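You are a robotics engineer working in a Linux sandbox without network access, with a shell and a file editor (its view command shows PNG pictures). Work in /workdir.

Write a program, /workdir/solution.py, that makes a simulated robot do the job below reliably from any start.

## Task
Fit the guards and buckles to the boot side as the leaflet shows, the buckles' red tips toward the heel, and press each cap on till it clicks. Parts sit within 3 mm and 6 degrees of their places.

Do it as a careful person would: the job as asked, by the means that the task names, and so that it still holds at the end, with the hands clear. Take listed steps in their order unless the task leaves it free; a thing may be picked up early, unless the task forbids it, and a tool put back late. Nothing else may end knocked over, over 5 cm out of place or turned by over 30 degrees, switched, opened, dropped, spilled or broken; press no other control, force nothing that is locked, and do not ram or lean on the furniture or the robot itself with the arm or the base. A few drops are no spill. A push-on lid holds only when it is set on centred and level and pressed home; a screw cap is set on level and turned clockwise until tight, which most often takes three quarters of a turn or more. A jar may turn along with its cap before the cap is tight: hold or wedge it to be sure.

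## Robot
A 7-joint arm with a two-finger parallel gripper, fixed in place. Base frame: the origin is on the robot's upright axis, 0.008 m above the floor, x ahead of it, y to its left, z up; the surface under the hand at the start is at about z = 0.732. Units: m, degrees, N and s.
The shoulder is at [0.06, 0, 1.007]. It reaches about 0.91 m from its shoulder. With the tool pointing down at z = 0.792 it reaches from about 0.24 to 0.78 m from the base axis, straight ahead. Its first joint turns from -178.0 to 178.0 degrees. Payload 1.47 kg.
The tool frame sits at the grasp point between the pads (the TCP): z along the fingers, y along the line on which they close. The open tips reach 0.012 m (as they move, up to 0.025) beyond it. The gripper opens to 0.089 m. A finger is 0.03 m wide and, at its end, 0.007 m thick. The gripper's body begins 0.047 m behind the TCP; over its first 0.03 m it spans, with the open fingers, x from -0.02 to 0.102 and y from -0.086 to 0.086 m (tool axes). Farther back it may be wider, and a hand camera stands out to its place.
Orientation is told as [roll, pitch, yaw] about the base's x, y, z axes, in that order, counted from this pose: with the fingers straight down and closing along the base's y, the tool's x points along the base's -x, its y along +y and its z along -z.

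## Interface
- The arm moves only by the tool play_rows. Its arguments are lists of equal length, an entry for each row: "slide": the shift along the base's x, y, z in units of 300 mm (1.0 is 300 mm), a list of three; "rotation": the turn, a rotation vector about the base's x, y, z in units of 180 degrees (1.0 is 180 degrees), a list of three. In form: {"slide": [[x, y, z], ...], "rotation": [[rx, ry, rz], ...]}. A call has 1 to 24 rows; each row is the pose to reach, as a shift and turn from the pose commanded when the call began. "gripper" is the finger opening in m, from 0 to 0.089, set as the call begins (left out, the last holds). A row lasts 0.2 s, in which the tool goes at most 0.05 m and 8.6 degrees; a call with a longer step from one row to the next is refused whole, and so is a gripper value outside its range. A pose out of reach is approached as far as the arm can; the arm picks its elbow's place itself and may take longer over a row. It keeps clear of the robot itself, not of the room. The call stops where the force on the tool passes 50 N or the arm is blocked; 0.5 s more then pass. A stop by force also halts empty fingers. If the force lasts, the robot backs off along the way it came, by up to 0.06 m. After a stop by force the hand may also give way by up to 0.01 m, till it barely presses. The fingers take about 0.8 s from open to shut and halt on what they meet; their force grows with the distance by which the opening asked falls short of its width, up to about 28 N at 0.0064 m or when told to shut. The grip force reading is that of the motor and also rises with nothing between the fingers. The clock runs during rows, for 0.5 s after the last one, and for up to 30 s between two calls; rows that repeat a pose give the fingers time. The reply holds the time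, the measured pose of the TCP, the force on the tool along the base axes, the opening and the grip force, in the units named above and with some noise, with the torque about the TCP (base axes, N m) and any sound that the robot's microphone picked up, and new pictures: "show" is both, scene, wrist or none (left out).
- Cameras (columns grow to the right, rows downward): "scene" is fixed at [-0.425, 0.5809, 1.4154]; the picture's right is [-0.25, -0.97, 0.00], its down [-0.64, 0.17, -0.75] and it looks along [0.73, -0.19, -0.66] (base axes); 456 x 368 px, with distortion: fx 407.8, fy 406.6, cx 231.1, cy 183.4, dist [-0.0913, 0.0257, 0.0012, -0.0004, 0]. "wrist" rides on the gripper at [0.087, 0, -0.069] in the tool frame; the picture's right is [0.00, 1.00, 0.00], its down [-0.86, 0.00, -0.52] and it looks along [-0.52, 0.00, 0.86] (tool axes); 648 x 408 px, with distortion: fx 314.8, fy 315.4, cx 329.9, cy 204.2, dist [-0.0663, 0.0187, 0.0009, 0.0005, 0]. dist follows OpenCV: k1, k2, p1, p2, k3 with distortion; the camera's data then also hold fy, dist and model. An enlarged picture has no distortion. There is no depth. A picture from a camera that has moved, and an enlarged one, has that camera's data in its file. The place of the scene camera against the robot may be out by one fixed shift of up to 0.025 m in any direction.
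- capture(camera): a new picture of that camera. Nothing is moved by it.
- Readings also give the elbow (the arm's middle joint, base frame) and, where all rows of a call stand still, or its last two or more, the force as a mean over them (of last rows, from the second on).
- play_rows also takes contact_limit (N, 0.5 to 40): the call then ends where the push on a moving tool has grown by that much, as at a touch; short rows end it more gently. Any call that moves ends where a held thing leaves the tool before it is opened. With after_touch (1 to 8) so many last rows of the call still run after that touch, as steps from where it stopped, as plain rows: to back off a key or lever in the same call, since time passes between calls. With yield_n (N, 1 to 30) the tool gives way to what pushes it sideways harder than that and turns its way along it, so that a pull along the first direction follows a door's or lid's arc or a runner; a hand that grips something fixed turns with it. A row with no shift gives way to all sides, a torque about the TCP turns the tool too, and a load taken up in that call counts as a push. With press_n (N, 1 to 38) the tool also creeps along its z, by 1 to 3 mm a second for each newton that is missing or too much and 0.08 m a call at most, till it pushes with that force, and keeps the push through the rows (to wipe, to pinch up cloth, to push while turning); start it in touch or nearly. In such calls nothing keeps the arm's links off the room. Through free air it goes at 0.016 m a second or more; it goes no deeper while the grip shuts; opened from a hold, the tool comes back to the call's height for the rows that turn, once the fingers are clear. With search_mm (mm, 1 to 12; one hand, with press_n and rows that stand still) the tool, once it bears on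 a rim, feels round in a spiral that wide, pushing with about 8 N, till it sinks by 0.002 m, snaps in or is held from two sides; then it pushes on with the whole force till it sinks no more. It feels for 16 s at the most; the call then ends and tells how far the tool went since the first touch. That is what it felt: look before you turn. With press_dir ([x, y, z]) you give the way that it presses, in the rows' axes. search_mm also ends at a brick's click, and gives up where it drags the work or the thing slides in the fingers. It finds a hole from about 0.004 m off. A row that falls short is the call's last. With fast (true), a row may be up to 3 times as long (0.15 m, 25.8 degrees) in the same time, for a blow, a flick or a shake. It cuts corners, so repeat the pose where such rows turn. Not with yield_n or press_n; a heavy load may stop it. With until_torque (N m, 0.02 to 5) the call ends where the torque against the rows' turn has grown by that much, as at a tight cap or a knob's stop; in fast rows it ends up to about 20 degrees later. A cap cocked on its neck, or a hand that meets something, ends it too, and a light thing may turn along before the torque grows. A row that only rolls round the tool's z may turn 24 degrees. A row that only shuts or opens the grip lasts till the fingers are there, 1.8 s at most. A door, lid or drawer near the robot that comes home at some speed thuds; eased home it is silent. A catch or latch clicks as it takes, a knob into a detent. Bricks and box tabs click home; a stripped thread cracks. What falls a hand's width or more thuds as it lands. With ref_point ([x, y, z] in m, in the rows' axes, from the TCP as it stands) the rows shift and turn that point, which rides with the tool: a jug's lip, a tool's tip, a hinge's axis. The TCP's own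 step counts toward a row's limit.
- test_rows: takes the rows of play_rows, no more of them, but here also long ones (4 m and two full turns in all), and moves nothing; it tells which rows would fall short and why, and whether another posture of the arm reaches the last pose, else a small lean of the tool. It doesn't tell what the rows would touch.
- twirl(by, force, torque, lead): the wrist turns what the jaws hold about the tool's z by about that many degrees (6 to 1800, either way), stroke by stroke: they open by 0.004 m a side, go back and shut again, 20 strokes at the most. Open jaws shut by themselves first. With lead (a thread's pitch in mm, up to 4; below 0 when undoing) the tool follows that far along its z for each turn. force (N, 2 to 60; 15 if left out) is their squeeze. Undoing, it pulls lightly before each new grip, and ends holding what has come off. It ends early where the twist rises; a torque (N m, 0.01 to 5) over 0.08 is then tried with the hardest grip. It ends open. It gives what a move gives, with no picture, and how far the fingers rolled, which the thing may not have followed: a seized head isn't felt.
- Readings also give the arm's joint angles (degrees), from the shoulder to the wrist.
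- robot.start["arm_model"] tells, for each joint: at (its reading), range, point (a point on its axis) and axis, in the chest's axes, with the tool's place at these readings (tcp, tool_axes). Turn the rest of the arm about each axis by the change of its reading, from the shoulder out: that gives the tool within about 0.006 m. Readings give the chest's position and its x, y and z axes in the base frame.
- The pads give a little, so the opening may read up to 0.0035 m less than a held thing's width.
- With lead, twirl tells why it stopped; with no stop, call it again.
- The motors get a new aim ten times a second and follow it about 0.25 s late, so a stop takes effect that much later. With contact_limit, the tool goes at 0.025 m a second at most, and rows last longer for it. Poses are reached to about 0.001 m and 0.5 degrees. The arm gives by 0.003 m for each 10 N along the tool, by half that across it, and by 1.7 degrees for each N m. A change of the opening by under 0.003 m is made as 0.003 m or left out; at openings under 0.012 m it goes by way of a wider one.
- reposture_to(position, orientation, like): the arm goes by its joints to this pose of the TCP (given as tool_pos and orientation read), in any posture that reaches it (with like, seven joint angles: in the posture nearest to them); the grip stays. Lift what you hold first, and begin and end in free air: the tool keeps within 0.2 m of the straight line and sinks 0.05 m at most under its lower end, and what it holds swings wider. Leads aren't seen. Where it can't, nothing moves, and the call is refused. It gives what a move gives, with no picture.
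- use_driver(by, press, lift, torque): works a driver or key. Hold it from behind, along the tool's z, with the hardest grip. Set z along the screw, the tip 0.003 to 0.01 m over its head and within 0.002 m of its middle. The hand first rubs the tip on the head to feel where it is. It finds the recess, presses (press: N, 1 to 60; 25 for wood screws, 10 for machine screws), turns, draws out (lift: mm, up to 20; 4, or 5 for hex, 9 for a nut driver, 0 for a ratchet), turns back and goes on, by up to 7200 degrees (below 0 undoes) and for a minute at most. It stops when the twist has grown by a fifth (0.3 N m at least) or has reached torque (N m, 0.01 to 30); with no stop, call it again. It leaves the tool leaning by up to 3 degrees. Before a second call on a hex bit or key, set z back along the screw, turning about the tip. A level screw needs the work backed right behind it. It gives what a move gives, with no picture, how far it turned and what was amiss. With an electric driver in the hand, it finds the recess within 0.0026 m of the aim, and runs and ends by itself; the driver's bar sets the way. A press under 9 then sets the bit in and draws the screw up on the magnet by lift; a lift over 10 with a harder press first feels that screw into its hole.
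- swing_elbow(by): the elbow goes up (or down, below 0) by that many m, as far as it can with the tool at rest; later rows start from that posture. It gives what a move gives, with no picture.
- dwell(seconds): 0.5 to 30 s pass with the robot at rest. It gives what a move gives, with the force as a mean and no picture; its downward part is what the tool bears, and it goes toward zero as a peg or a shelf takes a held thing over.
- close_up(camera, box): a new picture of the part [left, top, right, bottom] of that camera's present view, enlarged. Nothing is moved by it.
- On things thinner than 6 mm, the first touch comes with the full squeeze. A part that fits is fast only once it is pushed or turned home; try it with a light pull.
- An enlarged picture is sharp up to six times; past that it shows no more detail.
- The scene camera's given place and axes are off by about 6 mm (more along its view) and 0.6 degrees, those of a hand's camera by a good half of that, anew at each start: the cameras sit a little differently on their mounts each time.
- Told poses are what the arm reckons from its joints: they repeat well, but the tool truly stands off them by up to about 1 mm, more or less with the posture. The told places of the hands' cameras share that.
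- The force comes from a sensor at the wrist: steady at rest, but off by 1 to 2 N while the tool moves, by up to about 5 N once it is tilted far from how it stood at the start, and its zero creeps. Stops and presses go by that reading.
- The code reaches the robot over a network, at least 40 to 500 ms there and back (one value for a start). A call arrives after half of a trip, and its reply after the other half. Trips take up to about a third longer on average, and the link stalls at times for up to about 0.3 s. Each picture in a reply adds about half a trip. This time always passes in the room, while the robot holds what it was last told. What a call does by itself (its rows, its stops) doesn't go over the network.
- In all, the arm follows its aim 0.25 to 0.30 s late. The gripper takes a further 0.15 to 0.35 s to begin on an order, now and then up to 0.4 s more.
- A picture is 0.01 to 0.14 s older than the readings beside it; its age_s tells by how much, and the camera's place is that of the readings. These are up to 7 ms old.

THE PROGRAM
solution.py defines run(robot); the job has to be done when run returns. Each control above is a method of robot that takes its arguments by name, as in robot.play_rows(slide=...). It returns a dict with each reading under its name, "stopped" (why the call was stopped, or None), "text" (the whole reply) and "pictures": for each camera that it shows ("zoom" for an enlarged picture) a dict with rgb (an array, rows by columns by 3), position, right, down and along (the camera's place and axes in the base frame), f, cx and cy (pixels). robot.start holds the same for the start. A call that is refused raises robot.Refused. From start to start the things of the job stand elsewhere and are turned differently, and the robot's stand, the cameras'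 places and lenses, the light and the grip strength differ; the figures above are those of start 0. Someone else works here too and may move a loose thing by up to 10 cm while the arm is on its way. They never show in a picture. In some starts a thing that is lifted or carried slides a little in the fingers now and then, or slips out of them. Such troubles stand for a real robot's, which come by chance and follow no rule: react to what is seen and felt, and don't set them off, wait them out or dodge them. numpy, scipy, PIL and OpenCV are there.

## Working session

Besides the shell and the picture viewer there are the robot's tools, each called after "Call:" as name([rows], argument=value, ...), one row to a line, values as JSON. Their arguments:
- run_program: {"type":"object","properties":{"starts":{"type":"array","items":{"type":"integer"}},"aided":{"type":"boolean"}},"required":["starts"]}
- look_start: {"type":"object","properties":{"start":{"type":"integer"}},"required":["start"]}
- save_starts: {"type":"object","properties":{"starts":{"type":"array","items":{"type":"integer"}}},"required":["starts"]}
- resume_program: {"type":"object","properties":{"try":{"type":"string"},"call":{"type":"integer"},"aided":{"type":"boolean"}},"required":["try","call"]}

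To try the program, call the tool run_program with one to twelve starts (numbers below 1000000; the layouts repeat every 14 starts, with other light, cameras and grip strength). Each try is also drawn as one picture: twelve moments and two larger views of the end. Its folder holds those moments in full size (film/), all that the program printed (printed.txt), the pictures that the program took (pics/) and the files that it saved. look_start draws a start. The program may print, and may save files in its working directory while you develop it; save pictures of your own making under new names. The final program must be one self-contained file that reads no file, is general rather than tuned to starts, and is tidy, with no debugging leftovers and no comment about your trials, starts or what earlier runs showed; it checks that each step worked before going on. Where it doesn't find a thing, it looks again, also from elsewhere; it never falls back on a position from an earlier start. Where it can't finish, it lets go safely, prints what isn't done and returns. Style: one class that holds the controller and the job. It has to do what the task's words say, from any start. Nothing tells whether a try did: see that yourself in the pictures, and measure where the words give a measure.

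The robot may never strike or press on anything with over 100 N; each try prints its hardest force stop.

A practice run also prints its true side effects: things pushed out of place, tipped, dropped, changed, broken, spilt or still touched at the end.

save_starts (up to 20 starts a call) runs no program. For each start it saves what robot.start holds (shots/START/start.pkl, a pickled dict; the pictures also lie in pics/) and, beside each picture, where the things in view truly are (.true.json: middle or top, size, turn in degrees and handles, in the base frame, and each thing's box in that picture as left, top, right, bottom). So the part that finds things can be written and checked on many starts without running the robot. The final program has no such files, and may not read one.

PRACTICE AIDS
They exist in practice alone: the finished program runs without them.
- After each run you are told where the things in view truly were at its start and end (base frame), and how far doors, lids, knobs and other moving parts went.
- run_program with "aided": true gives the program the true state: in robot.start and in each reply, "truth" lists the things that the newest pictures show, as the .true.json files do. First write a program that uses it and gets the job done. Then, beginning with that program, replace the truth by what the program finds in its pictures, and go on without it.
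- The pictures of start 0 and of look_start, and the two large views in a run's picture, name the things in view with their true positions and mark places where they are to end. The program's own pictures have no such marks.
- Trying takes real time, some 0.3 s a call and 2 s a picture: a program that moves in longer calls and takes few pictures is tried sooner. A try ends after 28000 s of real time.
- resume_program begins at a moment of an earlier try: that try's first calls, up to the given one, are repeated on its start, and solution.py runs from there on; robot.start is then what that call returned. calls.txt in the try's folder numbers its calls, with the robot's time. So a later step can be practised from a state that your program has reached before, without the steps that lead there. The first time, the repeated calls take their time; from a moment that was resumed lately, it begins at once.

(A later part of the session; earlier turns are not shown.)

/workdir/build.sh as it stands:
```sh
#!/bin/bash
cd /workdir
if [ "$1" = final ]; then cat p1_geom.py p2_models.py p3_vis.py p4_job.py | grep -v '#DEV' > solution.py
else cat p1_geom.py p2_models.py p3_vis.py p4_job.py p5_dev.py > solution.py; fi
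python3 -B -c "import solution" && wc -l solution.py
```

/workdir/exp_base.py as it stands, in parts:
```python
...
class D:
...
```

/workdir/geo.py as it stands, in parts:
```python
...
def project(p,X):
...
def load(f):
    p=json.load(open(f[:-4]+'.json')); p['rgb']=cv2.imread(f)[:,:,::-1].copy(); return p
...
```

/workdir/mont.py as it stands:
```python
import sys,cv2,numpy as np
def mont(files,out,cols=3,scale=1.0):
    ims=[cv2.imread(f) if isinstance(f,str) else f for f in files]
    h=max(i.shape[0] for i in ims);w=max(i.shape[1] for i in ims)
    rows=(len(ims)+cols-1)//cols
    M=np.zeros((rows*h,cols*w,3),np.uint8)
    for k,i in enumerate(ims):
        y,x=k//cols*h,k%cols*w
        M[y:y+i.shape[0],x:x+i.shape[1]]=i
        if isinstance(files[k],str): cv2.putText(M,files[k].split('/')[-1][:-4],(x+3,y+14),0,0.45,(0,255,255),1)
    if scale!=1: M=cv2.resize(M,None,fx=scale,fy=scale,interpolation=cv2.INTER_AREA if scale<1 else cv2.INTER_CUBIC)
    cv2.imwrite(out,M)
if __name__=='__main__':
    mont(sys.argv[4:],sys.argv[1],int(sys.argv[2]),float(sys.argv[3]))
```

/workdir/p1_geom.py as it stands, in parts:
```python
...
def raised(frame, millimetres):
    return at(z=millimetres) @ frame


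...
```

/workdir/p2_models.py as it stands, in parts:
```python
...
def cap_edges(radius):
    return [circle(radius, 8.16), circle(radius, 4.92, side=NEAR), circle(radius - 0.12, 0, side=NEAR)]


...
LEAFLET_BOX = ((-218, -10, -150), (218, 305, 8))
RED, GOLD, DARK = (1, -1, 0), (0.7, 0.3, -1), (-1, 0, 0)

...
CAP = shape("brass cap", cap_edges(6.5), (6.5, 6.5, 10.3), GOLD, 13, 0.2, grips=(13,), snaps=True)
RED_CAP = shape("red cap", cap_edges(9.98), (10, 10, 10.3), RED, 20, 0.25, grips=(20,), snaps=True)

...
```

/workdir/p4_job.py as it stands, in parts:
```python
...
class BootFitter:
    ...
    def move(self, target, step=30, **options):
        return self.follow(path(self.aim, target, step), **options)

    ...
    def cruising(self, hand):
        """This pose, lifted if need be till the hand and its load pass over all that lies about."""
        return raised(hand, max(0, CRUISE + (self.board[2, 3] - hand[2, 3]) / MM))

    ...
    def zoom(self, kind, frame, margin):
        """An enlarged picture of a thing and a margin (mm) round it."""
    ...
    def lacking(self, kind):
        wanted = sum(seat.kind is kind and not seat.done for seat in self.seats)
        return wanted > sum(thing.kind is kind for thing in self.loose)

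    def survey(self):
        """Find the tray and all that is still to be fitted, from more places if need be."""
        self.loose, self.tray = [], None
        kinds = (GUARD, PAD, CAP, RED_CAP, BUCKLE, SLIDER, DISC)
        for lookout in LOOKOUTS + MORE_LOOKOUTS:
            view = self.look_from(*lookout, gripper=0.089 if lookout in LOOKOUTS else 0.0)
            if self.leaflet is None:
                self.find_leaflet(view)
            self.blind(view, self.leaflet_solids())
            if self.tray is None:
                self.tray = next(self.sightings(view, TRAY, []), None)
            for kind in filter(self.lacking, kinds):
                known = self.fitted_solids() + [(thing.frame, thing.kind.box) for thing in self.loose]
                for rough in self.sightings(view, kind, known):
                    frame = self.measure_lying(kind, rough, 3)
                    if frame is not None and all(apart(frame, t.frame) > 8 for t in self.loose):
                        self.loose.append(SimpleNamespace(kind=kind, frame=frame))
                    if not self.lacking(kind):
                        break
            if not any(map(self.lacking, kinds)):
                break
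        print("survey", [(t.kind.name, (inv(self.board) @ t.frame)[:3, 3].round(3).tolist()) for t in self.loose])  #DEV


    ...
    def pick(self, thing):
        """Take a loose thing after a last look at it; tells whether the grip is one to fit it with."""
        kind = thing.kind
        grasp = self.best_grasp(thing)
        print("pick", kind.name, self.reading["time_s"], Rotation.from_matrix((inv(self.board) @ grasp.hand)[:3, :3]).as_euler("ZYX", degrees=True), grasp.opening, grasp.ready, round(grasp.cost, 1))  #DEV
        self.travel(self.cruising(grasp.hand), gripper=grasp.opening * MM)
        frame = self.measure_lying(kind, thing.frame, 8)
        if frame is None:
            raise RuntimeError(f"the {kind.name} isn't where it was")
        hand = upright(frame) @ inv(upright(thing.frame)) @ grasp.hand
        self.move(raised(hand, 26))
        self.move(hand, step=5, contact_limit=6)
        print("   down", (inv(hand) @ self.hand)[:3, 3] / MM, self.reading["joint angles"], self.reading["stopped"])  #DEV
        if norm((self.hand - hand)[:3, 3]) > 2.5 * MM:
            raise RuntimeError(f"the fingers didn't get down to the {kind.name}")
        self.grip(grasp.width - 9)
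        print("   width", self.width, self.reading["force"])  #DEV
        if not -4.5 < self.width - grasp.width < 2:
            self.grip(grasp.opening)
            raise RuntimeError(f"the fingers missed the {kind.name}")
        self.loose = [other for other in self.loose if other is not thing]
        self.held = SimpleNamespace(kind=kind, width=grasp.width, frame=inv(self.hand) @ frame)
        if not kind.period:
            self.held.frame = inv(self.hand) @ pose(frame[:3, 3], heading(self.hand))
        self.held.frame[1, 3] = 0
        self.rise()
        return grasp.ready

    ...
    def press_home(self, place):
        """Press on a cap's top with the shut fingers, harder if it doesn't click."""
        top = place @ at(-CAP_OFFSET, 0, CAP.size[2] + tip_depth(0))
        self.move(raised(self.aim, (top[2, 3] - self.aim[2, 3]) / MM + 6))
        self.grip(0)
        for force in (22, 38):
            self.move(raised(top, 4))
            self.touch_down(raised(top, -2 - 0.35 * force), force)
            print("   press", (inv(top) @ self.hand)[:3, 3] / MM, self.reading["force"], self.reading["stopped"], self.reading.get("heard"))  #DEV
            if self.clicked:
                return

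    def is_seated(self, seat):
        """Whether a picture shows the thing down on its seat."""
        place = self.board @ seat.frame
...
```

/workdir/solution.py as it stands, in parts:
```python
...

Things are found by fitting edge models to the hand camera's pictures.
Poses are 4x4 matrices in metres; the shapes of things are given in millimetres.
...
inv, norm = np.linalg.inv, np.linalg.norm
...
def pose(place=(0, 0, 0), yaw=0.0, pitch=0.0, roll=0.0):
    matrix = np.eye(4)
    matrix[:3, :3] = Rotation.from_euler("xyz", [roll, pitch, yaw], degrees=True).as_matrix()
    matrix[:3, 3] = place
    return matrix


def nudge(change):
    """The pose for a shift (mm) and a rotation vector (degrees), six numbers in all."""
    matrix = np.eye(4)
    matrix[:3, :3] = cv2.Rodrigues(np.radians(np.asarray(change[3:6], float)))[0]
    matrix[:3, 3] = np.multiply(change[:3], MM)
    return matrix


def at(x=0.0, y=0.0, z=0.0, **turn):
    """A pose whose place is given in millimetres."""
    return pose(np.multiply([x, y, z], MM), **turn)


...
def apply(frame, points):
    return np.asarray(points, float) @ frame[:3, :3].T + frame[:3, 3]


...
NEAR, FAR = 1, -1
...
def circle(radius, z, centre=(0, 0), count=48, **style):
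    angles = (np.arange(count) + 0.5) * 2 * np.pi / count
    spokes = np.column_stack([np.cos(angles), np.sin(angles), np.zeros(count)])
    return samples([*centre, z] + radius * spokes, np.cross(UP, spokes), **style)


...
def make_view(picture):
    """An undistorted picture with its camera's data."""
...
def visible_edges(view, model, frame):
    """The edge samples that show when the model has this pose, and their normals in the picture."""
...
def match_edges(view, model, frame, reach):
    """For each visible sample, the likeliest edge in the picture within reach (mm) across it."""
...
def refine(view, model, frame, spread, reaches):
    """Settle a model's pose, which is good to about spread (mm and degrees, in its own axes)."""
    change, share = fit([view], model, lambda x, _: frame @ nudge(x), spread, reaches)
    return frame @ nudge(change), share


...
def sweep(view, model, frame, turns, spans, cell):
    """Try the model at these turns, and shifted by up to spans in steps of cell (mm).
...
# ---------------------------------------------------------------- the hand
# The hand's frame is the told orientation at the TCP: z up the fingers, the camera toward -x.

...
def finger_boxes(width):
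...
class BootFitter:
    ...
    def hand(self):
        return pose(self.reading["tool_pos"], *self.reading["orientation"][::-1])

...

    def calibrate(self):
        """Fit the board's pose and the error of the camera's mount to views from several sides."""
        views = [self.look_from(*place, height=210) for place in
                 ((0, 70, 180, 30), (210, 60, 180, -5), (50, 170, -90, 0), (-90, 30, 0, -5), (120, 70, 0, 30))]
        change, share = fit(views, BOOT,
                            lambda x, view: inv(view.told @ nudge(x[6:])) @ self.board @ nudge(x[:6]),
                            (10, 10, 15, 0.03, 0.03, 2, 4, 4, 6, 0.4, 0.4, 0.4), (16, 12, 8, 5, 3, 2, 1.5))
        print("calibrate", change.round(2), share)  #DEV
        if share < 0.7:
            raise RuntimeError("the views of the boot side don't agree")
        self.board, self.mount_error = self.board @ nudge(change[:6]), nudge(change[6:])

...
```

View /workdir/tmp/m.png

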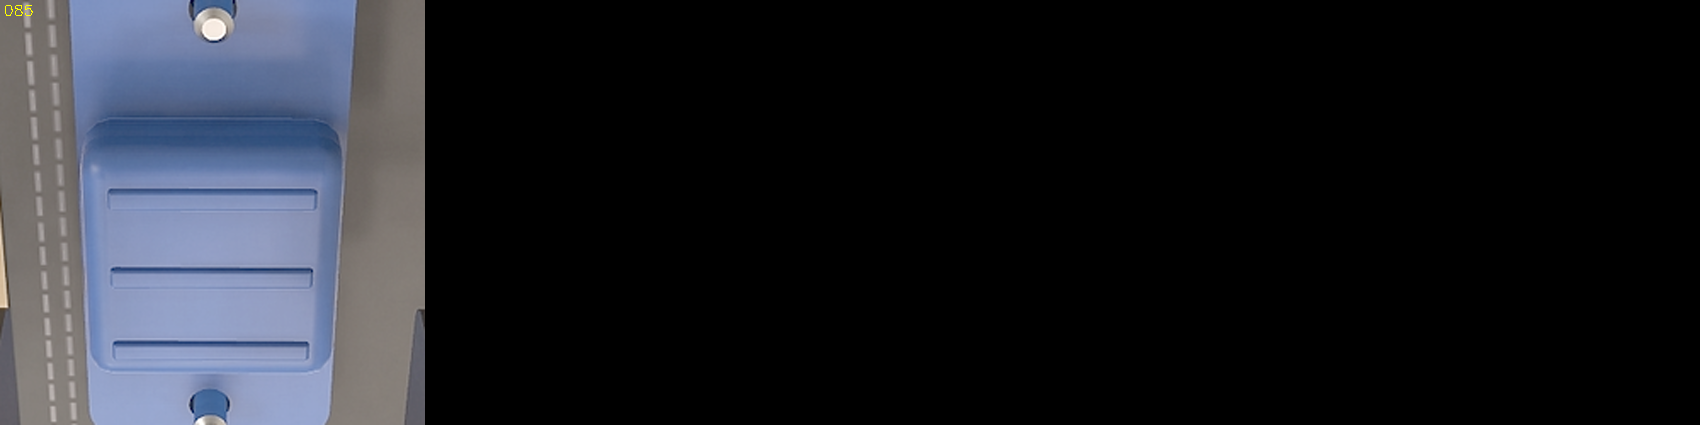

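```bash
cd /workdir && python3 - <<'E'
import cv2,numpy as np,glob
from mont import mont
L=sorted(glob.glob('runs/011_start10/pics/*zoom.png'))
print([f[-12:-9] for f in L][22:60])
sel=[f for f in L if int(f.split('/')[-1][:3]) in (94,95,96,102,163,166,180,183,197,200)]
ims=[]
for f in sel:
    im=cv2.imread(f)[80:330,200:450]; im=(255*(im/255.)**.6).astype(np.uint8); im=cv2.resize(im,None,fx=1.7,fy=1.7,interpolation=cv2.INTER_CUBIC); cv2.putText(im,f[-12:-9],(3,15),0,.5,(0,255,255)); ims.append(im)
mont(ims,'tmp/m.png',4)
E
```

```text
['066', '070', '077', '082', '085', '088', '095', '102', '110', '112', '122', '123', '124', '125', '126', '128', '129', '130', '131', '132', '133', '134', '137', '142', '143', '144', '145', '146', '147', '148', '154', '156', '163', '166', '173', '180', '183', '190']
```

View /workdir/tmp/m.png

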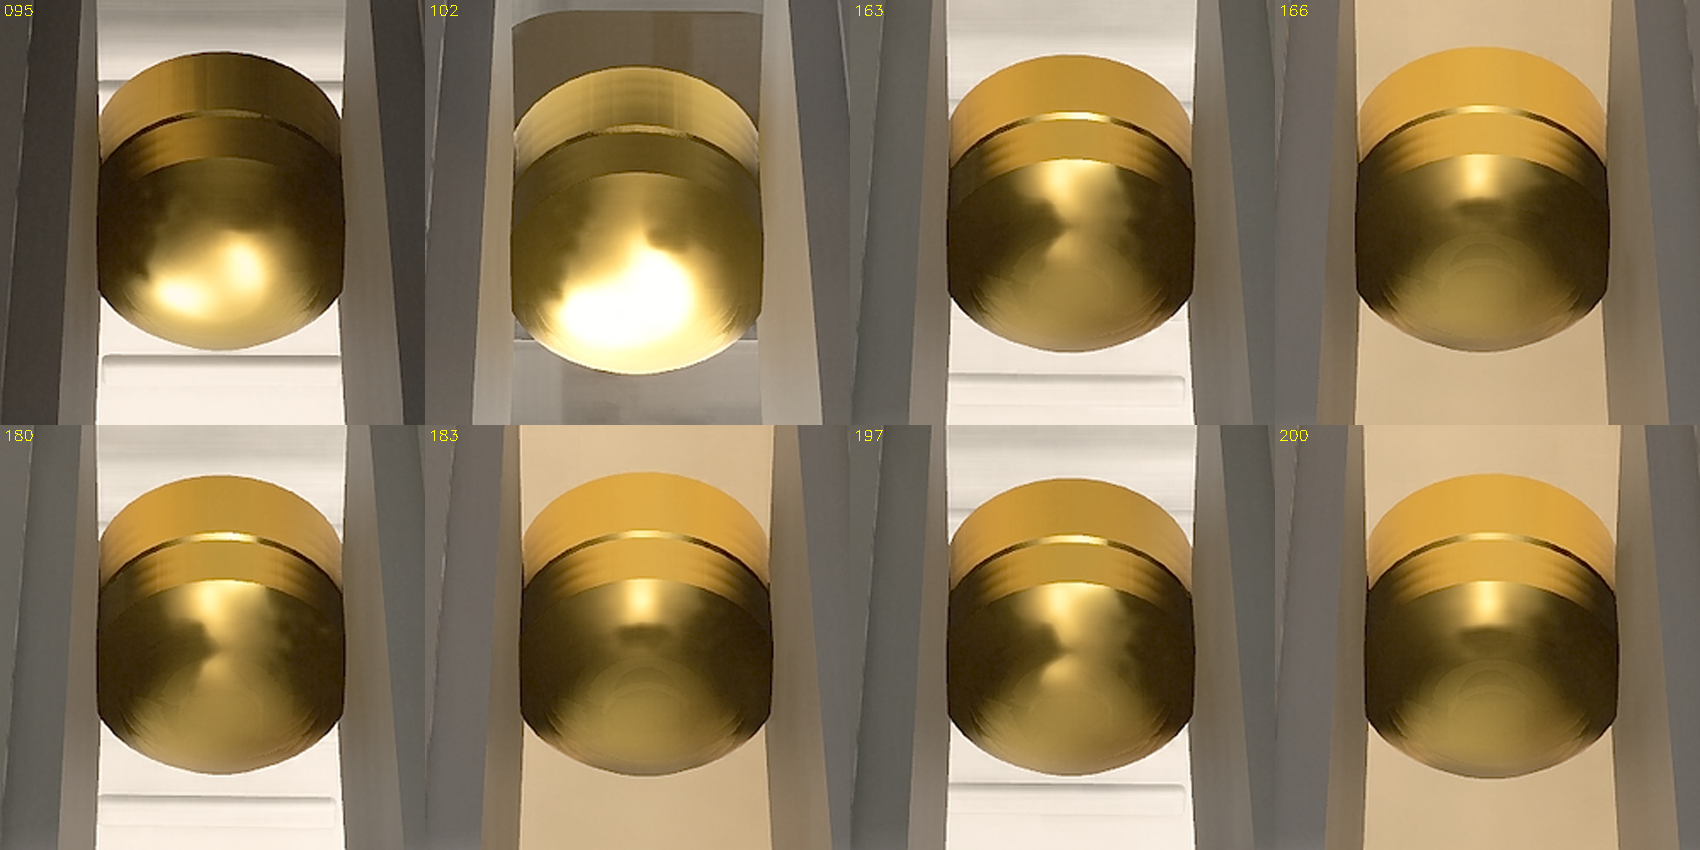

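```bash
cd /workdir && grep calibrate runs/011_start10/printed.txt; cat > sf.py <<'E'
exec(open('solution.py').read())
import geo,glob,re,pickle
from mont import mont
from scipy.optimize import least_squares
NS=SimpleNamespace
def context(run):
    d=glob.glob(f'runs/{run}*')[0]
    t=[l for l in open(d+'/printed.txt') if l.startswith('calibrate')][0]
    ME=nudge(np.array(t[t.index('[')+1:t.index(']')].split(),float)[6:])
    s=pickle.load(open('shots/0/start.pkl','rb')); TM=inv(pose(s['tool_pos'],*s['orientation'][::-1]))@make_view(s['pictures']['wrist']).told
    return d,ME,TM
def V(ctx,n,width=None):
    d,ME,TM=ctx
    v=make_view(geo.load(glob.glob(f'{d}/pics/{n:03d}_*.png')[0])); v.camera=v.told@ME; v.hand=v.told@inv(TM)
    if width is not None: v.blinds=[(inv(v.camera)@v.hand,b) for b in finger_boxes(width)]
    return v
def draw(v,model,F):
    im=v.rgb[:,:,::-1].astype(np.uint8).copy()
    for p in project(v,apply(F,visible_edges(v,model,F)[0][:,:3])): cv2.circle(im,tuple(int(round(a*16)) for a in p),12,(255,0,255),-1,cv2.LINE_AA,4)
    return im
def shapefit(make,p0,views,F0,spr,psig=.5,reaches=(.8,.6,.4,.3,.2,.15)):
    p0=np.array(p0,float); p=p0.copy(); Fs=list(F0); E=np.zeros((len(views),6)); spr=np.array(spr)
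    for reach in reaches:
        m0=make(p); M=[match_edges(v,m0,F,reach) for v,F in zip(views,Fs)]; D=[]
        for v,F,m in zip(views,Fs,M):
            d=[]
            for k in range(len(p)):
                for h in (1e-6,-1e-6):
                    q=p.copy(); q[k]+=h; e=visible_edges(v,make(q),F)[0][:,:3]
                    if e.shape==m.points.shape: break
                d.append((e-m.points)/h if e.shape==m.points.shape else 0*m.points)
            D.append(np.array(d))
        def res(z):
            dp=z[:len(p)]; E=z[len(p):].reshape(-1,6)
            r=np.concatenate([((project(m.view,apply(F@nudge(e*spr),m.points+np.tensordot(dp,d,1)))-m.found)*m.normals).sum(1)/(0.2*m.span) for m,F,e,d in zip(M,F0,E,D)])
            w=np.concatenate([m.weight for m in M])
            return np.r_[np.sign(r)*np.sqrt(np.log1p(r*r)*w),E.ravel(),(p+dp-p0)/psig]
        o=least_squares(res,np.r_[0*p,E.ravel()],max_nfev=15); p=p+o.x[:len(p)]; E=o.x[len(p):].reshape(-1,6)
        Fs=[F@nudge(e*spr) for F,e in zip(F0,E)]
    print('shape',p)
    return p,Fs
E
cat > t1.py <<'E'
from sf import *
c=context('011')
held=[V(c,n,12) for n in (95,102,163,166,180,183,197,200,213,230)]
B=pose((.3991,.1649,.7609),-84.27)
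ly=[(V(c,n),p) for n,p in ((88,(280.8,-3.3,-13.6)),(112,(278.5,-45.8,-13.6)),(156,(198.3,-106.4,-2.7)),(173,(146.1,90.8,-2.7)),(190,(146.6,88.3,-2.7)),(123,(276.7,-89,-14)),(125,(322.2,-48.8,-14)))]
mk=lambda p:NS(edges=np.vstack([circle(6.5,p[0],side=NEAR),circle(6.5-p[1],p[2],side=FAR,rounding=p[1]),circle(p[3],0,side=NEAR),circle(p[4],p[5],side=NEAR)]),hides=[])
p0=[8.1,1,8.1,6.38,6.5,4.9]
F0=[sweep(v,mk(p0),inv(v.camera)@v.hand@at(8,0,-26.4),[np.eye(4)],(3,1,0),.3)[0] for v in held]+[sweep(v,mk(p0),inv(v.camera)@B@at(*p),[np.eye(4)],(4,4,0),.3)[0] for v,p in ly]
views=held+[v for v,_ in ly]
p,Fs=shapefit(mk,p0,views,F0,(.7,.5,.5,.1,.1,.01))
ims=[]
for v,F in zip(views,Fs):
    G,s=refine(v,mk(p),F,(2,1,2,1.5,3,.01),(.4,.25,.16)); H=inv(v.hand)@v.camera@G
    print((inv(v.hand)@v.camera@F)[:3,3]*1e3,H[:3,3]*1e3,Rotation.from_matrix(H[:3,:3]).as_euler('xyz',degrees=True),round(s,2),sweep(v,mk(p),G,[np.eye(4)],(0,0,0),.2)[1]); ims.append(draw(v,mk(p),G)[80:330,200:450])
mont(ims,'tmp/m.png',6)
E
time python3 t1.py
```

```text
calibrate [ 0.26 -1.52  7.42  0.08  0.03  0.35 -0.43  2.32 -6.84 -0.11  0.04 -0.38] 0.9726027397260274
shape [7.53 0.46 7.46 6.49 6.51 4.25]
[  8.73   0.65 -26.13] [  8.71   0.62 -26.12] [-0.32  0.03 -0.  ] 0.77 0.7102193
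[  8.71   0.66 -24.75] [  9.11   0.65 -25.04] [-0.02 -1.57  0.  ] 0.78 0.742131
[  8.24   0.63 -26.63] [  8.25   0.61 -26.64] [-0.24  0.06 -0.  ] 0.87 0.76646984
[  8.25   0.64 -26.64] [  8.27   0.63 -26.68] [-0.13  0.14 -0.  ] 0.82 0.75255
[  8.18   0.64 -26.26] [  8.21   0.63 -26.27] [-0.13 -0.13  0.  ] 0.82 0.7635861
[  8.17   0.65 -26.28] [  8.18   0.64 -26.29] [-0.07 -0.05  0.  ] 0.81 0.741031
[  8.69   0.64 -26.63] [  8.74   0.64 -26.67] [ 0.01 -0.09 -0.  ] 0.83 0.7803229
[  8.7    0.65 -26.66] [  8.76   0.66 -26.71] [ 0.12 -0.04 -0.  ] 0.86 0.7644385
[  8.97   0.64 -26.64] [  9.01   0.63 -26.69] [-0.13 -0.04  0.  ] 0.85 0.7668368
[  9.06   0.64 -26.78] [  9.11   0.61 -26.83] [-0.32  0.04 -0.  ] 0.87 0.77755994
[  6.71   0.83 -74.97] [  6.67   0.83 -74.93] [-0.12  0.02  0.01] 0.94 0.90030694
[  7.25   1.48 -74.55] [  7.23   1.48 -74.53] [-0.03 -0.07 -0.42] 0.96 0.9042341
[  8.58   1.04 -64.22] [  8.57   1.03 -64.21] [  -0.07    0.06 -149.95] 0.98 0.87148976
[  3.01   0.06 -64.43] [  3.     0.04 -64.44] [ -0.16   0.27 179.67] 0.97 0.87012374
[  2.08   2.13 -64.51] [  2.07   2.11 -64.51] [ -0.02   0.12 179.89] 0.99 0.8861934
[ -33.85 -149.14 -290.83] [ -33.91 -148.96 -290.4 ] [  0.07 -12.23  -0.03] 0.97 0.9071023
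[  10.59 -108.98 -281.42] [  10.48 -108.85 -280.99] [  0.07 -12.24  -0.03] 0.93 0.8941698
real	0m6.506s
user	0m11.756s
sys	0m0.180s
```

View /workdir/tmp/m.png

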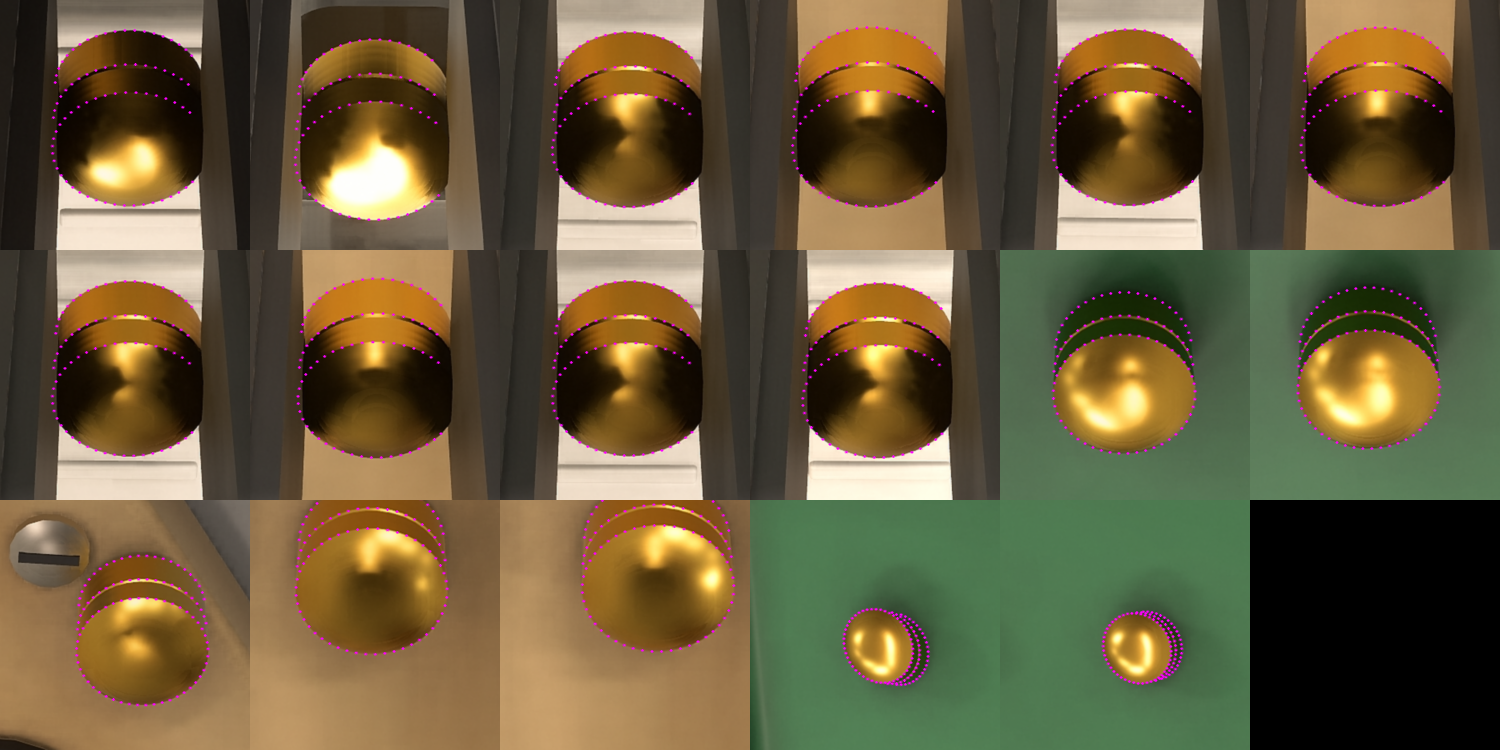

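```bash
cd /workdir && python3 - <<'E'
s=open('p2_models.py').read()
s=s.replace("    return [circle(radius, 8.16), circle(radius, 4.92, side=NEAR), circle(radius - 0.12, 0, side=NEAR)]",
"""    return [circle(radius - 0.46, 7.46, side=FAR, rounding=0.46),
            *(circle(radius, z, side=NEAR) for z in (0, 4.25, 7.53))]""")
s=s.replace("cap_edges(9.98)","cap_edges(10)")
s=s.replace("RED, GOLD, DARK = (1, -1, 0), (0.7, 0.3, -1), (-1, 0, 0)","RED, GOLD, DARK = (1, -2, 1), (0, 1, -1), (-1, 0, 0)")
open('p2_models.py','w').write(s)
s=open('p4_job.py').read()
s=s.replace('''            if self.clicked:
                return
''','''            if self.clicked:
                break
        self.move(raised(top, 4))
        self.move(self.cruising(raised(top, 25)), gripper=0.027)
''')
s=s.replace('self.reading["stopped"])  #DEV','str(self.reading["stopped"])[:40])  #DEV').replace('self.reading["stopped"], self.reading.get("heard"))','str(self.reading["stopped"])[:40], self.reading.get("heard"))')
s=s.replace('''[(t.kind.name, (inv(self.board) @ t.frame)[:3, 3].round(3).tolist()) for t in self.loose])''','''self.reading["time_s"], len(self.loose), [k.name for k in kinds if self.lacking(k)])''')
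open('p4_job.py','w').write(s)
E
./build.sh
```

```text
935 solution.py
```

Call:
run_program(starts=[10])

```text
start 10: the program ran to its end; ended at 761 s after 589 calls; force stops 0; side effects: none; picture: runs/012_start10/film.png
truly, at the start (base frame, m): blue heel guard middle [0.365, 0.317, 0.75], turned -81.0 degrees; white toe slider middle [0.513, 0.326, 0.75], turned -35.0 degrees; lever buckle middle [0.477, 0.45, 0.75], turned 0.0 degrees; lever buckle middle [0.369, 0.448, 0.75], turned 80.0 degrees; lever buckle middle [0.528, 0.538, 0.75], turned -4.0 degrees; yellow ankle pad middle [0.53, -0.097, 0.747], turned 131.0 degrees; grey ankle disc middle [0.683, -0.226, 0.748], turned 52.0 degrees; brass rivet cap middle [0.339, -0.119, 0.752], turned -88.0 degrees; brass rivet cap middle [0.34, -0.162, 0.752], turned -88.0 degrees; brass rivet cap middle [0.342, -0.205, 0.752], turned -88.0 degrees; brass rivet cap middle [0.343, -0.248, 0.752], turned -88.0 degrees; brass rivet cap middle [0.382, -0.117, 0.752], turned -88.0 degrees; brass rivet cap middle [0.383, -0.16, 0.752], turned -88.0 degrees; brass rivet cap middle [0.385, -0.203, 0.752], turned -88.0 degrees; brass rivet cap middle [0.386, -0.246, 0.752], turned -88.0 degrees; brass rivet cap middle [0.424, -0.115, 0.752], turned -88.0 degrees
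truly, at the end (base frame, m): blue heel guard middle [0.332, 0.193, 0.768], turned -84.0 degrees; white toe slider middle [0.348, 0.027, 0.768], turned -85.0 degrees; lever buckle middle [0.477, 0.45, 0.75], turned 0.0 degrees; lever buckle middle [0.369, 0.448, 0.75], turned 80.0 degrees; lever buckle middle [0.528, 0.538, 0.75], turned -4.0 degrees; yellow ankle pad middle [0.53, -0.097, 0.747], turned 131.0 degrees; grey ankle disc middle [0.683, -0.226, 0.748], turned 52.0 degrees; brass rivet cap middle [0.339, -0.119, 0.752], turned -88.0 degrees; brass rivet cap middle [0.34, -0.162, 0.752], turned -88.0 degrees; brass rivet cap middle [0.342, -0.205, 0.752], turned -88.0 degrees; brass rivet cap middle [0.343, -0.248, 0.752], turned -88.0 degrees; brass rivet cap middle [0.504, 0.034, 0.763], turned 160.0 degrees; brass rivet cap middle [0.383, -0.16, 0.752], turned -88.0 degrees; brass rivet cap middle [0.385, -0.203, 0.752], turned -88.0 degrees; brass rivet cap middle [0.386, -0.246, 0.752], turned -88.0 degrees; brass rivet cap middle [0.344, 0.064, 0.77], turned -88.0 degrees
  -0.1 -0. ] share 0.94 score 0.90 n 94
  [224] sight brass cap: at [405.4 -97.8 -14. ] 0.0 d [ 3.6 -3.6  0. ] [-0.  0.  0.] share 0.00 score 0.78 n 94
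  [224] measure brass cap: at [405.3 -97.2 -13.9] 0.0 d [ 0.6 -0.9  0.1] [-0.1 -0.  -0. ] share 0.95 score 0.90 n 94
  [225] sight brass cap: at [325.   -6.7 -14. ] 0.0 d [2.4 0.  0. ] [-0.  0.  0.] share 0.00 score 0.88 n 94
  [225] measure brass cap: at [324.8  -5.8 -13.8] 0.0 d [-0.8  0.8  0.2] [-0.1 -0.   0. ] share 0.80 score 0.87 n 91
  [226] sight brass cap: at [364.8 -53.1 -14. ] 0.0 d [ 2.4 -2.4  0. ] [-0.  0.  0.] share 0.00 score 0.80 n 96
  [226] measure brass cap: at [365.1 -51.5 -13.9] -0.0 d [2.1 1.8 0.1] [-0.1 -0.1 -0. ] share 0.93 score 0.88 n 96
  [227] sight brass cap: at [407.9 -55.  -14. ] 0.0 d [ 3.6 -2.4 -0. ] [-0.  0.  0.] share 0.00 score 0.77 n 94
  [227] measure brass cap: at [408.  -54.3 -13.9] 0.0 d [0.4 0.3 0.1] [-0.2 -0.1 -0. ] share 0.95 score 0.87 n 93
  [228] sight red cap: at [368.4  -9.5 -14. ] 0.0 d [ 2.4 -1.2  0. ] [-0.  0.  0.] share 0.00 score 0.94 n 92
  [228] measure red cap: at [367.8  -8.6 -13.7] -0.0 d [0.  0.6 0.3] [-0.2 -0.2 -0. ] share 0.79 score 0.88 n 92
  [229] sight grey ankle disc: at [416.  243.1 -18. ] 0.0 d [-1.2 -1.2  0. ] [-0.  0.  0.] share 0.00 score 0.79 n 155
  [229] measure grey ankle disc: at [417.2 243.3 -18. ] -0.0 d [ 0.5  0.4 -0. ] [-0.1 -0.2  0. ] share 0.97 score 0.86 n 155
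  [230] sight brass cap: at [138.9  90.   -3. ] 0.0 d [ 1.2 -1.2  0. ] [-0. -0.  0.] share 0.00 score 0.78 n 94
  [230] measure brass cap: at [139.3  91.2  -3.1] 0.0 d [-0.6  0.3 -0.1] [ 0.4 -0.1  0. ] share 0.47 score 0.67 n 94
  [231] sight buckle: at [-357.6  166.1  -18. ] 80.0 d [ 3.  11.8  0. ] [-0. -0. 80.] share 0.00 score 0.67 n 259
  [231] measure buckle: at [-358.4  166.4  -17.9] 80.4 d [-0.4  0.7  0.1] [ 0.1 -0.  -0. ] share 0.80 score 0.72 n 259
  [232] sight buckle: at [-284.     0.4  -18. ] 165.0 d [-11.8   3.    0. ] [ -0.   0. 165.] share 0.00 score 0.60 n 257
  [232] measure buckle: at [-285.1   -0.6  -17.8] 164.5 d [0.2 0.6 0.2] [-0.  0.  1.] share 0.82 score 0.77 n 257
  [233] sight buckle: at [-275.8  107.   -18. ] 85.0 d [ 3.  11.8  0. ] [-0. -0. 85.] share 0.00 score 0.58 n 259
  [233] measure buckle: at [-276.2  106.8  -18. ] 83.9 d [-0.4  0.2  0.1] [-0.   0.   0.4] share 0.88 score 0.87 n 256
survey 759.8 15 []
[np.True_, np.True_, np.True_, False, False, False, False, False, False, False, False, False, False, False, False, False, False, False]
```

```bash
cd /workdir; grep -v " sight " runs/012_start10/printed.txt | sed -n '/^pick/,$p' | grep -v "measure\|down \|width" | cut -c1-150
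```

```text
pick white toe slider 42.5 [-131.01   -0.04    0.09] 36 True 0.7
the white toe slider slipped out of the fingers; looking again
survey 78.1 18 []
pick white toe slider 78.1 [-66.96  -0.1    0.  ] 64 False 31.5
pick white toe slider 100.6 [-180.      0.04    0.09] 36 True 1.3
  [52] board boot side: at [-1.  -0.3  0. ] -0.1 d [-1.  -0.3  0. ] [ 0.   0.  -0.1] share 1.00 score 0.00 n 63
   in [-0.34  0.41  0.28] [-0.5, -0.6, 1.7] [-119.2, 23.3, 116.8, 162.8, -38.5, 35.0, 117.3] None
   seated [-0.04 -0.17  0.25]
pick blue heel guard 120.5 [ 3.05 -0.03 -0.09] 42 True 1.6
  [57] board boot side: at [-0.1  0.3  0. ] 0.0 d [-0.1  0.3  0. ] [ 0. -0.  0.] share 1.00 score 0.00 n 61
   in [-0.17  0.09  0.57] [0.0, 0.0, 1.2] [-64.3, 38.8, 93.3, 152.3, -58.0, 47.6, -18.6] None
   seated [-0.04  0.04  0.55]
pick brass cap 144.4 [ 0.03 -0.04 -0.09] 27 True 0.7
  [62] board boot side: at [-0.1 -0.3  0.1] 0.0 d [-0.1 -0.3  0.1] [-0. -0.  0.] share 1.00 score 0.00 n 55
   in [0.62 0.11 2.29] [-0.1, -0.2, 0.2] [-95.6, 49.2, 99.8, 159.4, -64.9, 55.1, -36.5] stopped in row 9: the force on the tool 
   seated [1.48 0.32 2.06]
   press [-0.36  0.91  0.66] [-0.9, -0.4, 1.5] stopped in row 13: the force on the tool snap
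pick brass cap 171.1 [-0.   -0.04 -0.09] 27 True 0.4
  [67] board boot side: at [-0.8 -0.2  0.1] -0.2 d [-0.8 -0.2  0.1] [ 0.   0.  -0.2] share 1.00 score 0.00 n 55
pick brass cap 195.6 [-180.      0.04    0.09] 27 True 37.8
  [71] board boot side: at [-0.8 -0.4 -0. ] -0.1 d [-0.8 -0.4 -0. ] [-0.   0.  -0.1] share 1.00 score 0.00 n 57
the brass cap isn't seen in the fingers; looking again
survey 236.9 15 []
pick brass cap 236.9 [150.01   0.08   0.06] 27 True 39.2
the brass cap slipped out of the fingers; looking again
survey 271.2 15 []
pick brass cap 271.2 [150.     0.08   0.06] 27 True 38.8
  [106] board boot side: at [-0.7 -0.4  0.1] -0.1 d [-0.7 -0.4  0.1] [ 0.   0.  -0.1] share 1.00 score 0.00 n 57
pick brass cap 296.0 [-180.      0.04    0.09] 27 True 37.8
the brass cap isn't seen in the fingers; looking again
survey 338.6 15 []
pick brass cap 338.6 [150.01   0.08   0.06] 27 True 39.8
  [128] board boot side: at [-0.6 -0.3 -0.1] -0.1 d [-0.6 -0.3 -0.1] [-0.   0.  -0.1] share 1.00 score 0.00 n 61
pick brass cap 362.7 [-180.      0.04    0.09] 27 True 37.8
  [132] board boot side: at [-0.8 -0.5  0. ] -0.1 d [-0.8 -0.5  0. ] [ 0.   0.  -0.1] share 1.00 score 0.00 n 55
pick brass cap 383.2 [-180.      0.04    0.09] 27 True 37.8
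  [136] board boot side: at [-0.8 -0.2  0.1] -0.1 d [-0.8 -0.2  0.1] [ 0.   0.  -0.1] share 1.00 score 0.00 n 58
pick brass cap 404.7 [-180.      0.04    0.09] 27 True 37.8
  [140] board boot side: at [-0.7 -0.3  0.2] -0.1 d [-0.7 -0.3  0.2] [ 0.  -0.  -0.1] share 1.00 score 0.00 n 57
pick brass cap 426.4 [-180.      0.04    0.09] 27 True 37.8
the brass cap isn't seen in the fingers; looking again
survey 468.1 15 []
pick brass cap 468.1 [150.     0.08   0.06] 27 True 39.5
  [162] board boot side: at [-0.8 -0.4  0.1] -0.1 d [-0.8 -0.4  0.1] [ 0.   0.  -0.1] share 1.00 score 0.00 n 58
pick brass cap 492.0 [-180.      0.04    0.09] 27 True 37.8
  [166] board boot side: at [-1.  -0.2  0.1] -0.1 d [-1.  -0.2  0.1] [ 0.   0.  -0.1] share 1.00 score 0.00 n 58
pick brass cap 513.8 [-180.      0.04    0.09] 27 True 37.8
  [170] board boot side: at [-0.8 -0.3  0.1] -0.1 d [-0.8 -0.3  0.1] [ 0.  -0.  -0.1] share 1.00 score 0.00 n 56
pick brass cap 535.8 [-180.      0.04    0.09] 27 True 37.8
  [174] board boot side: at [-0.8 -0.1  0.2] -0.1 d [-0.8 -0.1  0.2] [ 0.  -0.  -0.1] share 1.00 score 0.00 n 58
pick brass cap 555.7 [-180.      0.04    0.09] 27 True 37.8
  [178] board boot side: at [-0.9 -0.4  0.1] -0.1 d [-0.9 -0.4  0.1] [ 0.   0.  -0.1] share 1.00 score 0.00 n 58
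pick brass cap 575.8 [-180.      0.04    0.09] 27 True 37.8
the brass cap wouldn't go onto its post; looking again
survey 614.5 15 []
pick brass cap 614.5 [150.     0.08   0.06] 27 True 39.4
  [199] board boot side: at [-0.7 -0.4  0.1] -0.1 d [-0.7 -0.4  0.1] [ 0.   0.  -0.1] share 1.00 score 0.00 n 57
pick brass cap 638.0 [-180.      0.04    0.09] 27 True 37.8
  [203] board boot side: at [-0.8 -0.4 -0. ] -0.1 d [-0.8 -0.4 -0. ] [ 0.   0.  -0.1] share 1.00 score 0.00 n 57
pick brass cap 657.9 [-180.      0.04    0.09] 27 True 37.8
  [207] board boot side: at [-0.7 -0.   0. ] -0.1 d [-0.7 -0.   0. ] [ 0.   0.  -0.1] share 1.00 score 0.00 n 57
pick brass cap 678.1 [-180.      0.04    0.09] 27 True 37.8
  [211] board boot side: at [-1.  -0.2  0.2] -0.1 d [-1.  -0.2  0.2] [ 0.  -0.  -0.1] share 1.00 score 0.00 n 58
pick brass cap 699.9 [-180.      0.04    0.09] 27 True 37.8
  [215] board boot side: at [-0.9 -0.2  0.1] -0.1 d [-0.9 -0.2  0.1] [ 0.   0.  -0.1] share 1.00 score 0.00 n 58
pick brass cap 721.4 [-180.      0.04    0.09] 27 True 37.8
the brass cap wouldn't go onto its post; looking again
survey 759.8 15 []
[np.True_, np.True_, np.True_, False, False, False, False, False, False, False, False, False, False, False, False, False, False, False]
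```

```bash
cd /workdir && grep -v " sight " runs/012_start10/printed.txt | sed -n '/^pick brass cap 144/,/^survey 236/p' | head -38 | cut -c1-170; grep calibrate runs/012_start10/printed.txt
```

```text
pick brass cap 144.4 [ 0.03 -0.04 -0.09] 27 True 0.7
  [60] measure brass cap: at [281.3  -3.2 -13.3] 0.0 d [-0.6  0.3  0.9] [ 1.9 -0.5  0. ] share 0.98 score 0.91 n 94
   down [ 0.32 -0.02 -0.32] [-102.6, 57.2, 84.3, 141.3, -71.7, 61.6, -63.9] None
   width 12.8 [-0.3, -0.2, 0.0]
  [61] measure brass cap: at [ 95.5 -64.8  36. ] -0.2 d [ 0.9  0.4 -0.5] [-0.1 -0.1 -0. ] share 0.79 score 0.70 n 85
  [62] board boot side: at [-0.1 -0.3  0.1] 0.0 d [-0.1 -0.3  0.1] [-0. -0.  0.] share 1.00 score 0.00 n 55
   in [0.62 0.11 2.29] [-0.1, -0.2, 0.2] [-95.6, 49.2, 99.8, 159.4, -64.9, 55.1, -36.5] stopped in row 9: the force on the tool 
  [63] measure brass cap: at [ 96.4 -64.9   5.1] 0.1 d [ 0.9  0.2 -0.2] [ -0.3 -18.   -0. ] share 0.43 score 0.65 n 84
   seated [1.48 0.32 2.06]
   press [-0.36  0.91  0.66] [-0.9, -0.4, 1.5] stopped in row 13: the force on the tool snap
  [64] measure brass cap: at [ 94.9 -65.1   4.3] -0.0 d [-0.1 -0.1  1.3] [-0.1 -0.1 -0. ] share 0.98 score 0.87 n 94
pick brass cap 171.1 [-0.   -0.04 -0.09] 27 True 0.4
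  [65] measure brass cap: at [278.5 -46.2 -13. ] -0.0 d [-0.8 -0.1  0.8] [-0.1 -0.  -0. ] share 0.99 score 0.90 n 94
   down [-0.3  -0.05 -0.  ] [-113.2, 58.4, 88.5, 149.3, -73.7, 62.3, -64.5] None
   width 12.8 [-0.2, -0.3, 0.0]
  [66] measure brass cap: at [167.6 -64.7  34.8] 180.0 d [ 1.6  0.1 -0.3] [ -0.2 -17.7  -0. ] share 0.37 score 0.63 n 81
  [67] board boot side: at [-0.8 -0.2  0.1] -0.2 d [-0.8 -0.2  0.1] [ 0.   0.  -0.2] share 1.00 score 0.00 n 55
  [68] measure brass cap: at [145.6  90.5  45.8] -180.0 d [-5.9 -0.3 12.9] [  0.4 -17.9   0.1] share 0.56 score 0.62 n 82
pick brass cap 195.6 [-180.      0.04    0.09] 27 True 37.8
  [69] measure brass cap: at [141.8  90.8  -3. ] 180.0 d [-1.8 -0.8  0. ] [-0.1  0.1 -0. ] share 0.97 score 0.88 n 94
   down [ 0.09 -0.05 -0.31] [-133.1, -19.3, 137.1, 132.9, 23.1, 35.2, 70.5] None
   width 12.8 [-0.2, -0.4, -0.1]
  [70] measure brass cap: at [172.2 -65.2  39.8] -179.9 d [-3.1  0.5  3.4] [  0.7 -13.1   0.1] share 0.45 score 0.51 n 82
  [71] board boot side: at [-0.8 -0.4 -0. ] -0.1 d [-0.8 -0.4 -0. ] [-0.   0.  -0.1] share 1.00 score 0.00 n 57
  [72] measure brass cap: at [143.7  91.   47.4] -179.9 d [-4.3 -0.3  9.1] [  0.  -18.5   0. ] share 0.64 score 0.46 n 84
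the brass cap isn't seen in the fingers; looking again
  [73] measure yellow ankle pad: at [274.2 103.2 -17.9] -0.0 d [0.2 0.3 0.1] [ 0.4  0.4 -0. ] share 0.80 score 0.96 n 143
  [74] measure brass cap: at [276.6 -89.2 -13.7] -0.0 d [1.5 0.3 0.3] [-0.1 -0.  -0. ] share 0.96 score 0.90 n 94
  [75] measure brass cap: at [319.5 -91.9 -13.8] -0.0 d [1.9 0.7 0.2] [-0.1 -0.1 -0. ] share 0.95 score 0.88 n 96
  [76] measure brass cap: at [362.5 -94.7 -13.8] -0.0 d [0.8 0.7 0.2] [-0.2 -0.1 -0. ] share 0.94 score 0.90 n 96
  [77] measure brass cap: at [405.4 -97.4 -13.8] -0.0 d [ 0.7 -0.6  0.2] [-0.1 -0.1 -0. ] share 0.96 score 0.88 n 94
  [78] measure brass cap: at [322.2 -49.  -13.8] -0.0 d [1.7 1.7 0.2] [ 0.  -0.1 -0. ] share 0.94 score 0.89 n 94
  [79] measure brass cap: at [408.1 -54.5 -13.8] -0.0 d [0.7 0.7 0.2] [-0.2 -0.1 -0. ] share 0.97 score 0.88 n 93
  [80] measure brass cap: at [324.9  -6.1 -13.9] 0.0 d [1.2 1.1 0.1] [-0.1 -0.1 -0. ] share 0.86 score 0.85 n 94
  [81] measure brass cap: at [365.1 -51.8 -13.8] -0.0 d [-2.3  1.2  0.2] [-0.1 -0.1 -0. ] share 0.94 score 0.87 n 96
  [82] measure red cap: at [367.8  -8.8 -13.6] -0.0 d [-0.2  0.8  0.4] [-0.2 -0.2 -0. ] share 0.82 score 0.86 n 92
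  [83] measure grey ankle disc: at [417.2 243.2 -18. ] -0.0 d [ 0.5  0.3 -0. ] [-0.  -0.2  0. ] share 0.95 score 0.86 n 155
  [84] measure brass cap: at [138.1  91.7  -3.1] 0.0 d [-1.   0.4 -0.1] [ 0.9 -0.   0. ] share 0.51 score 0.68 n 93
calibrate [ 0.35 -1.37  7.36  0.09  0.04  0.39 -0.43  2.47 -6.76 -0.08  0.04 -0.37] 0.9699042407660738
```

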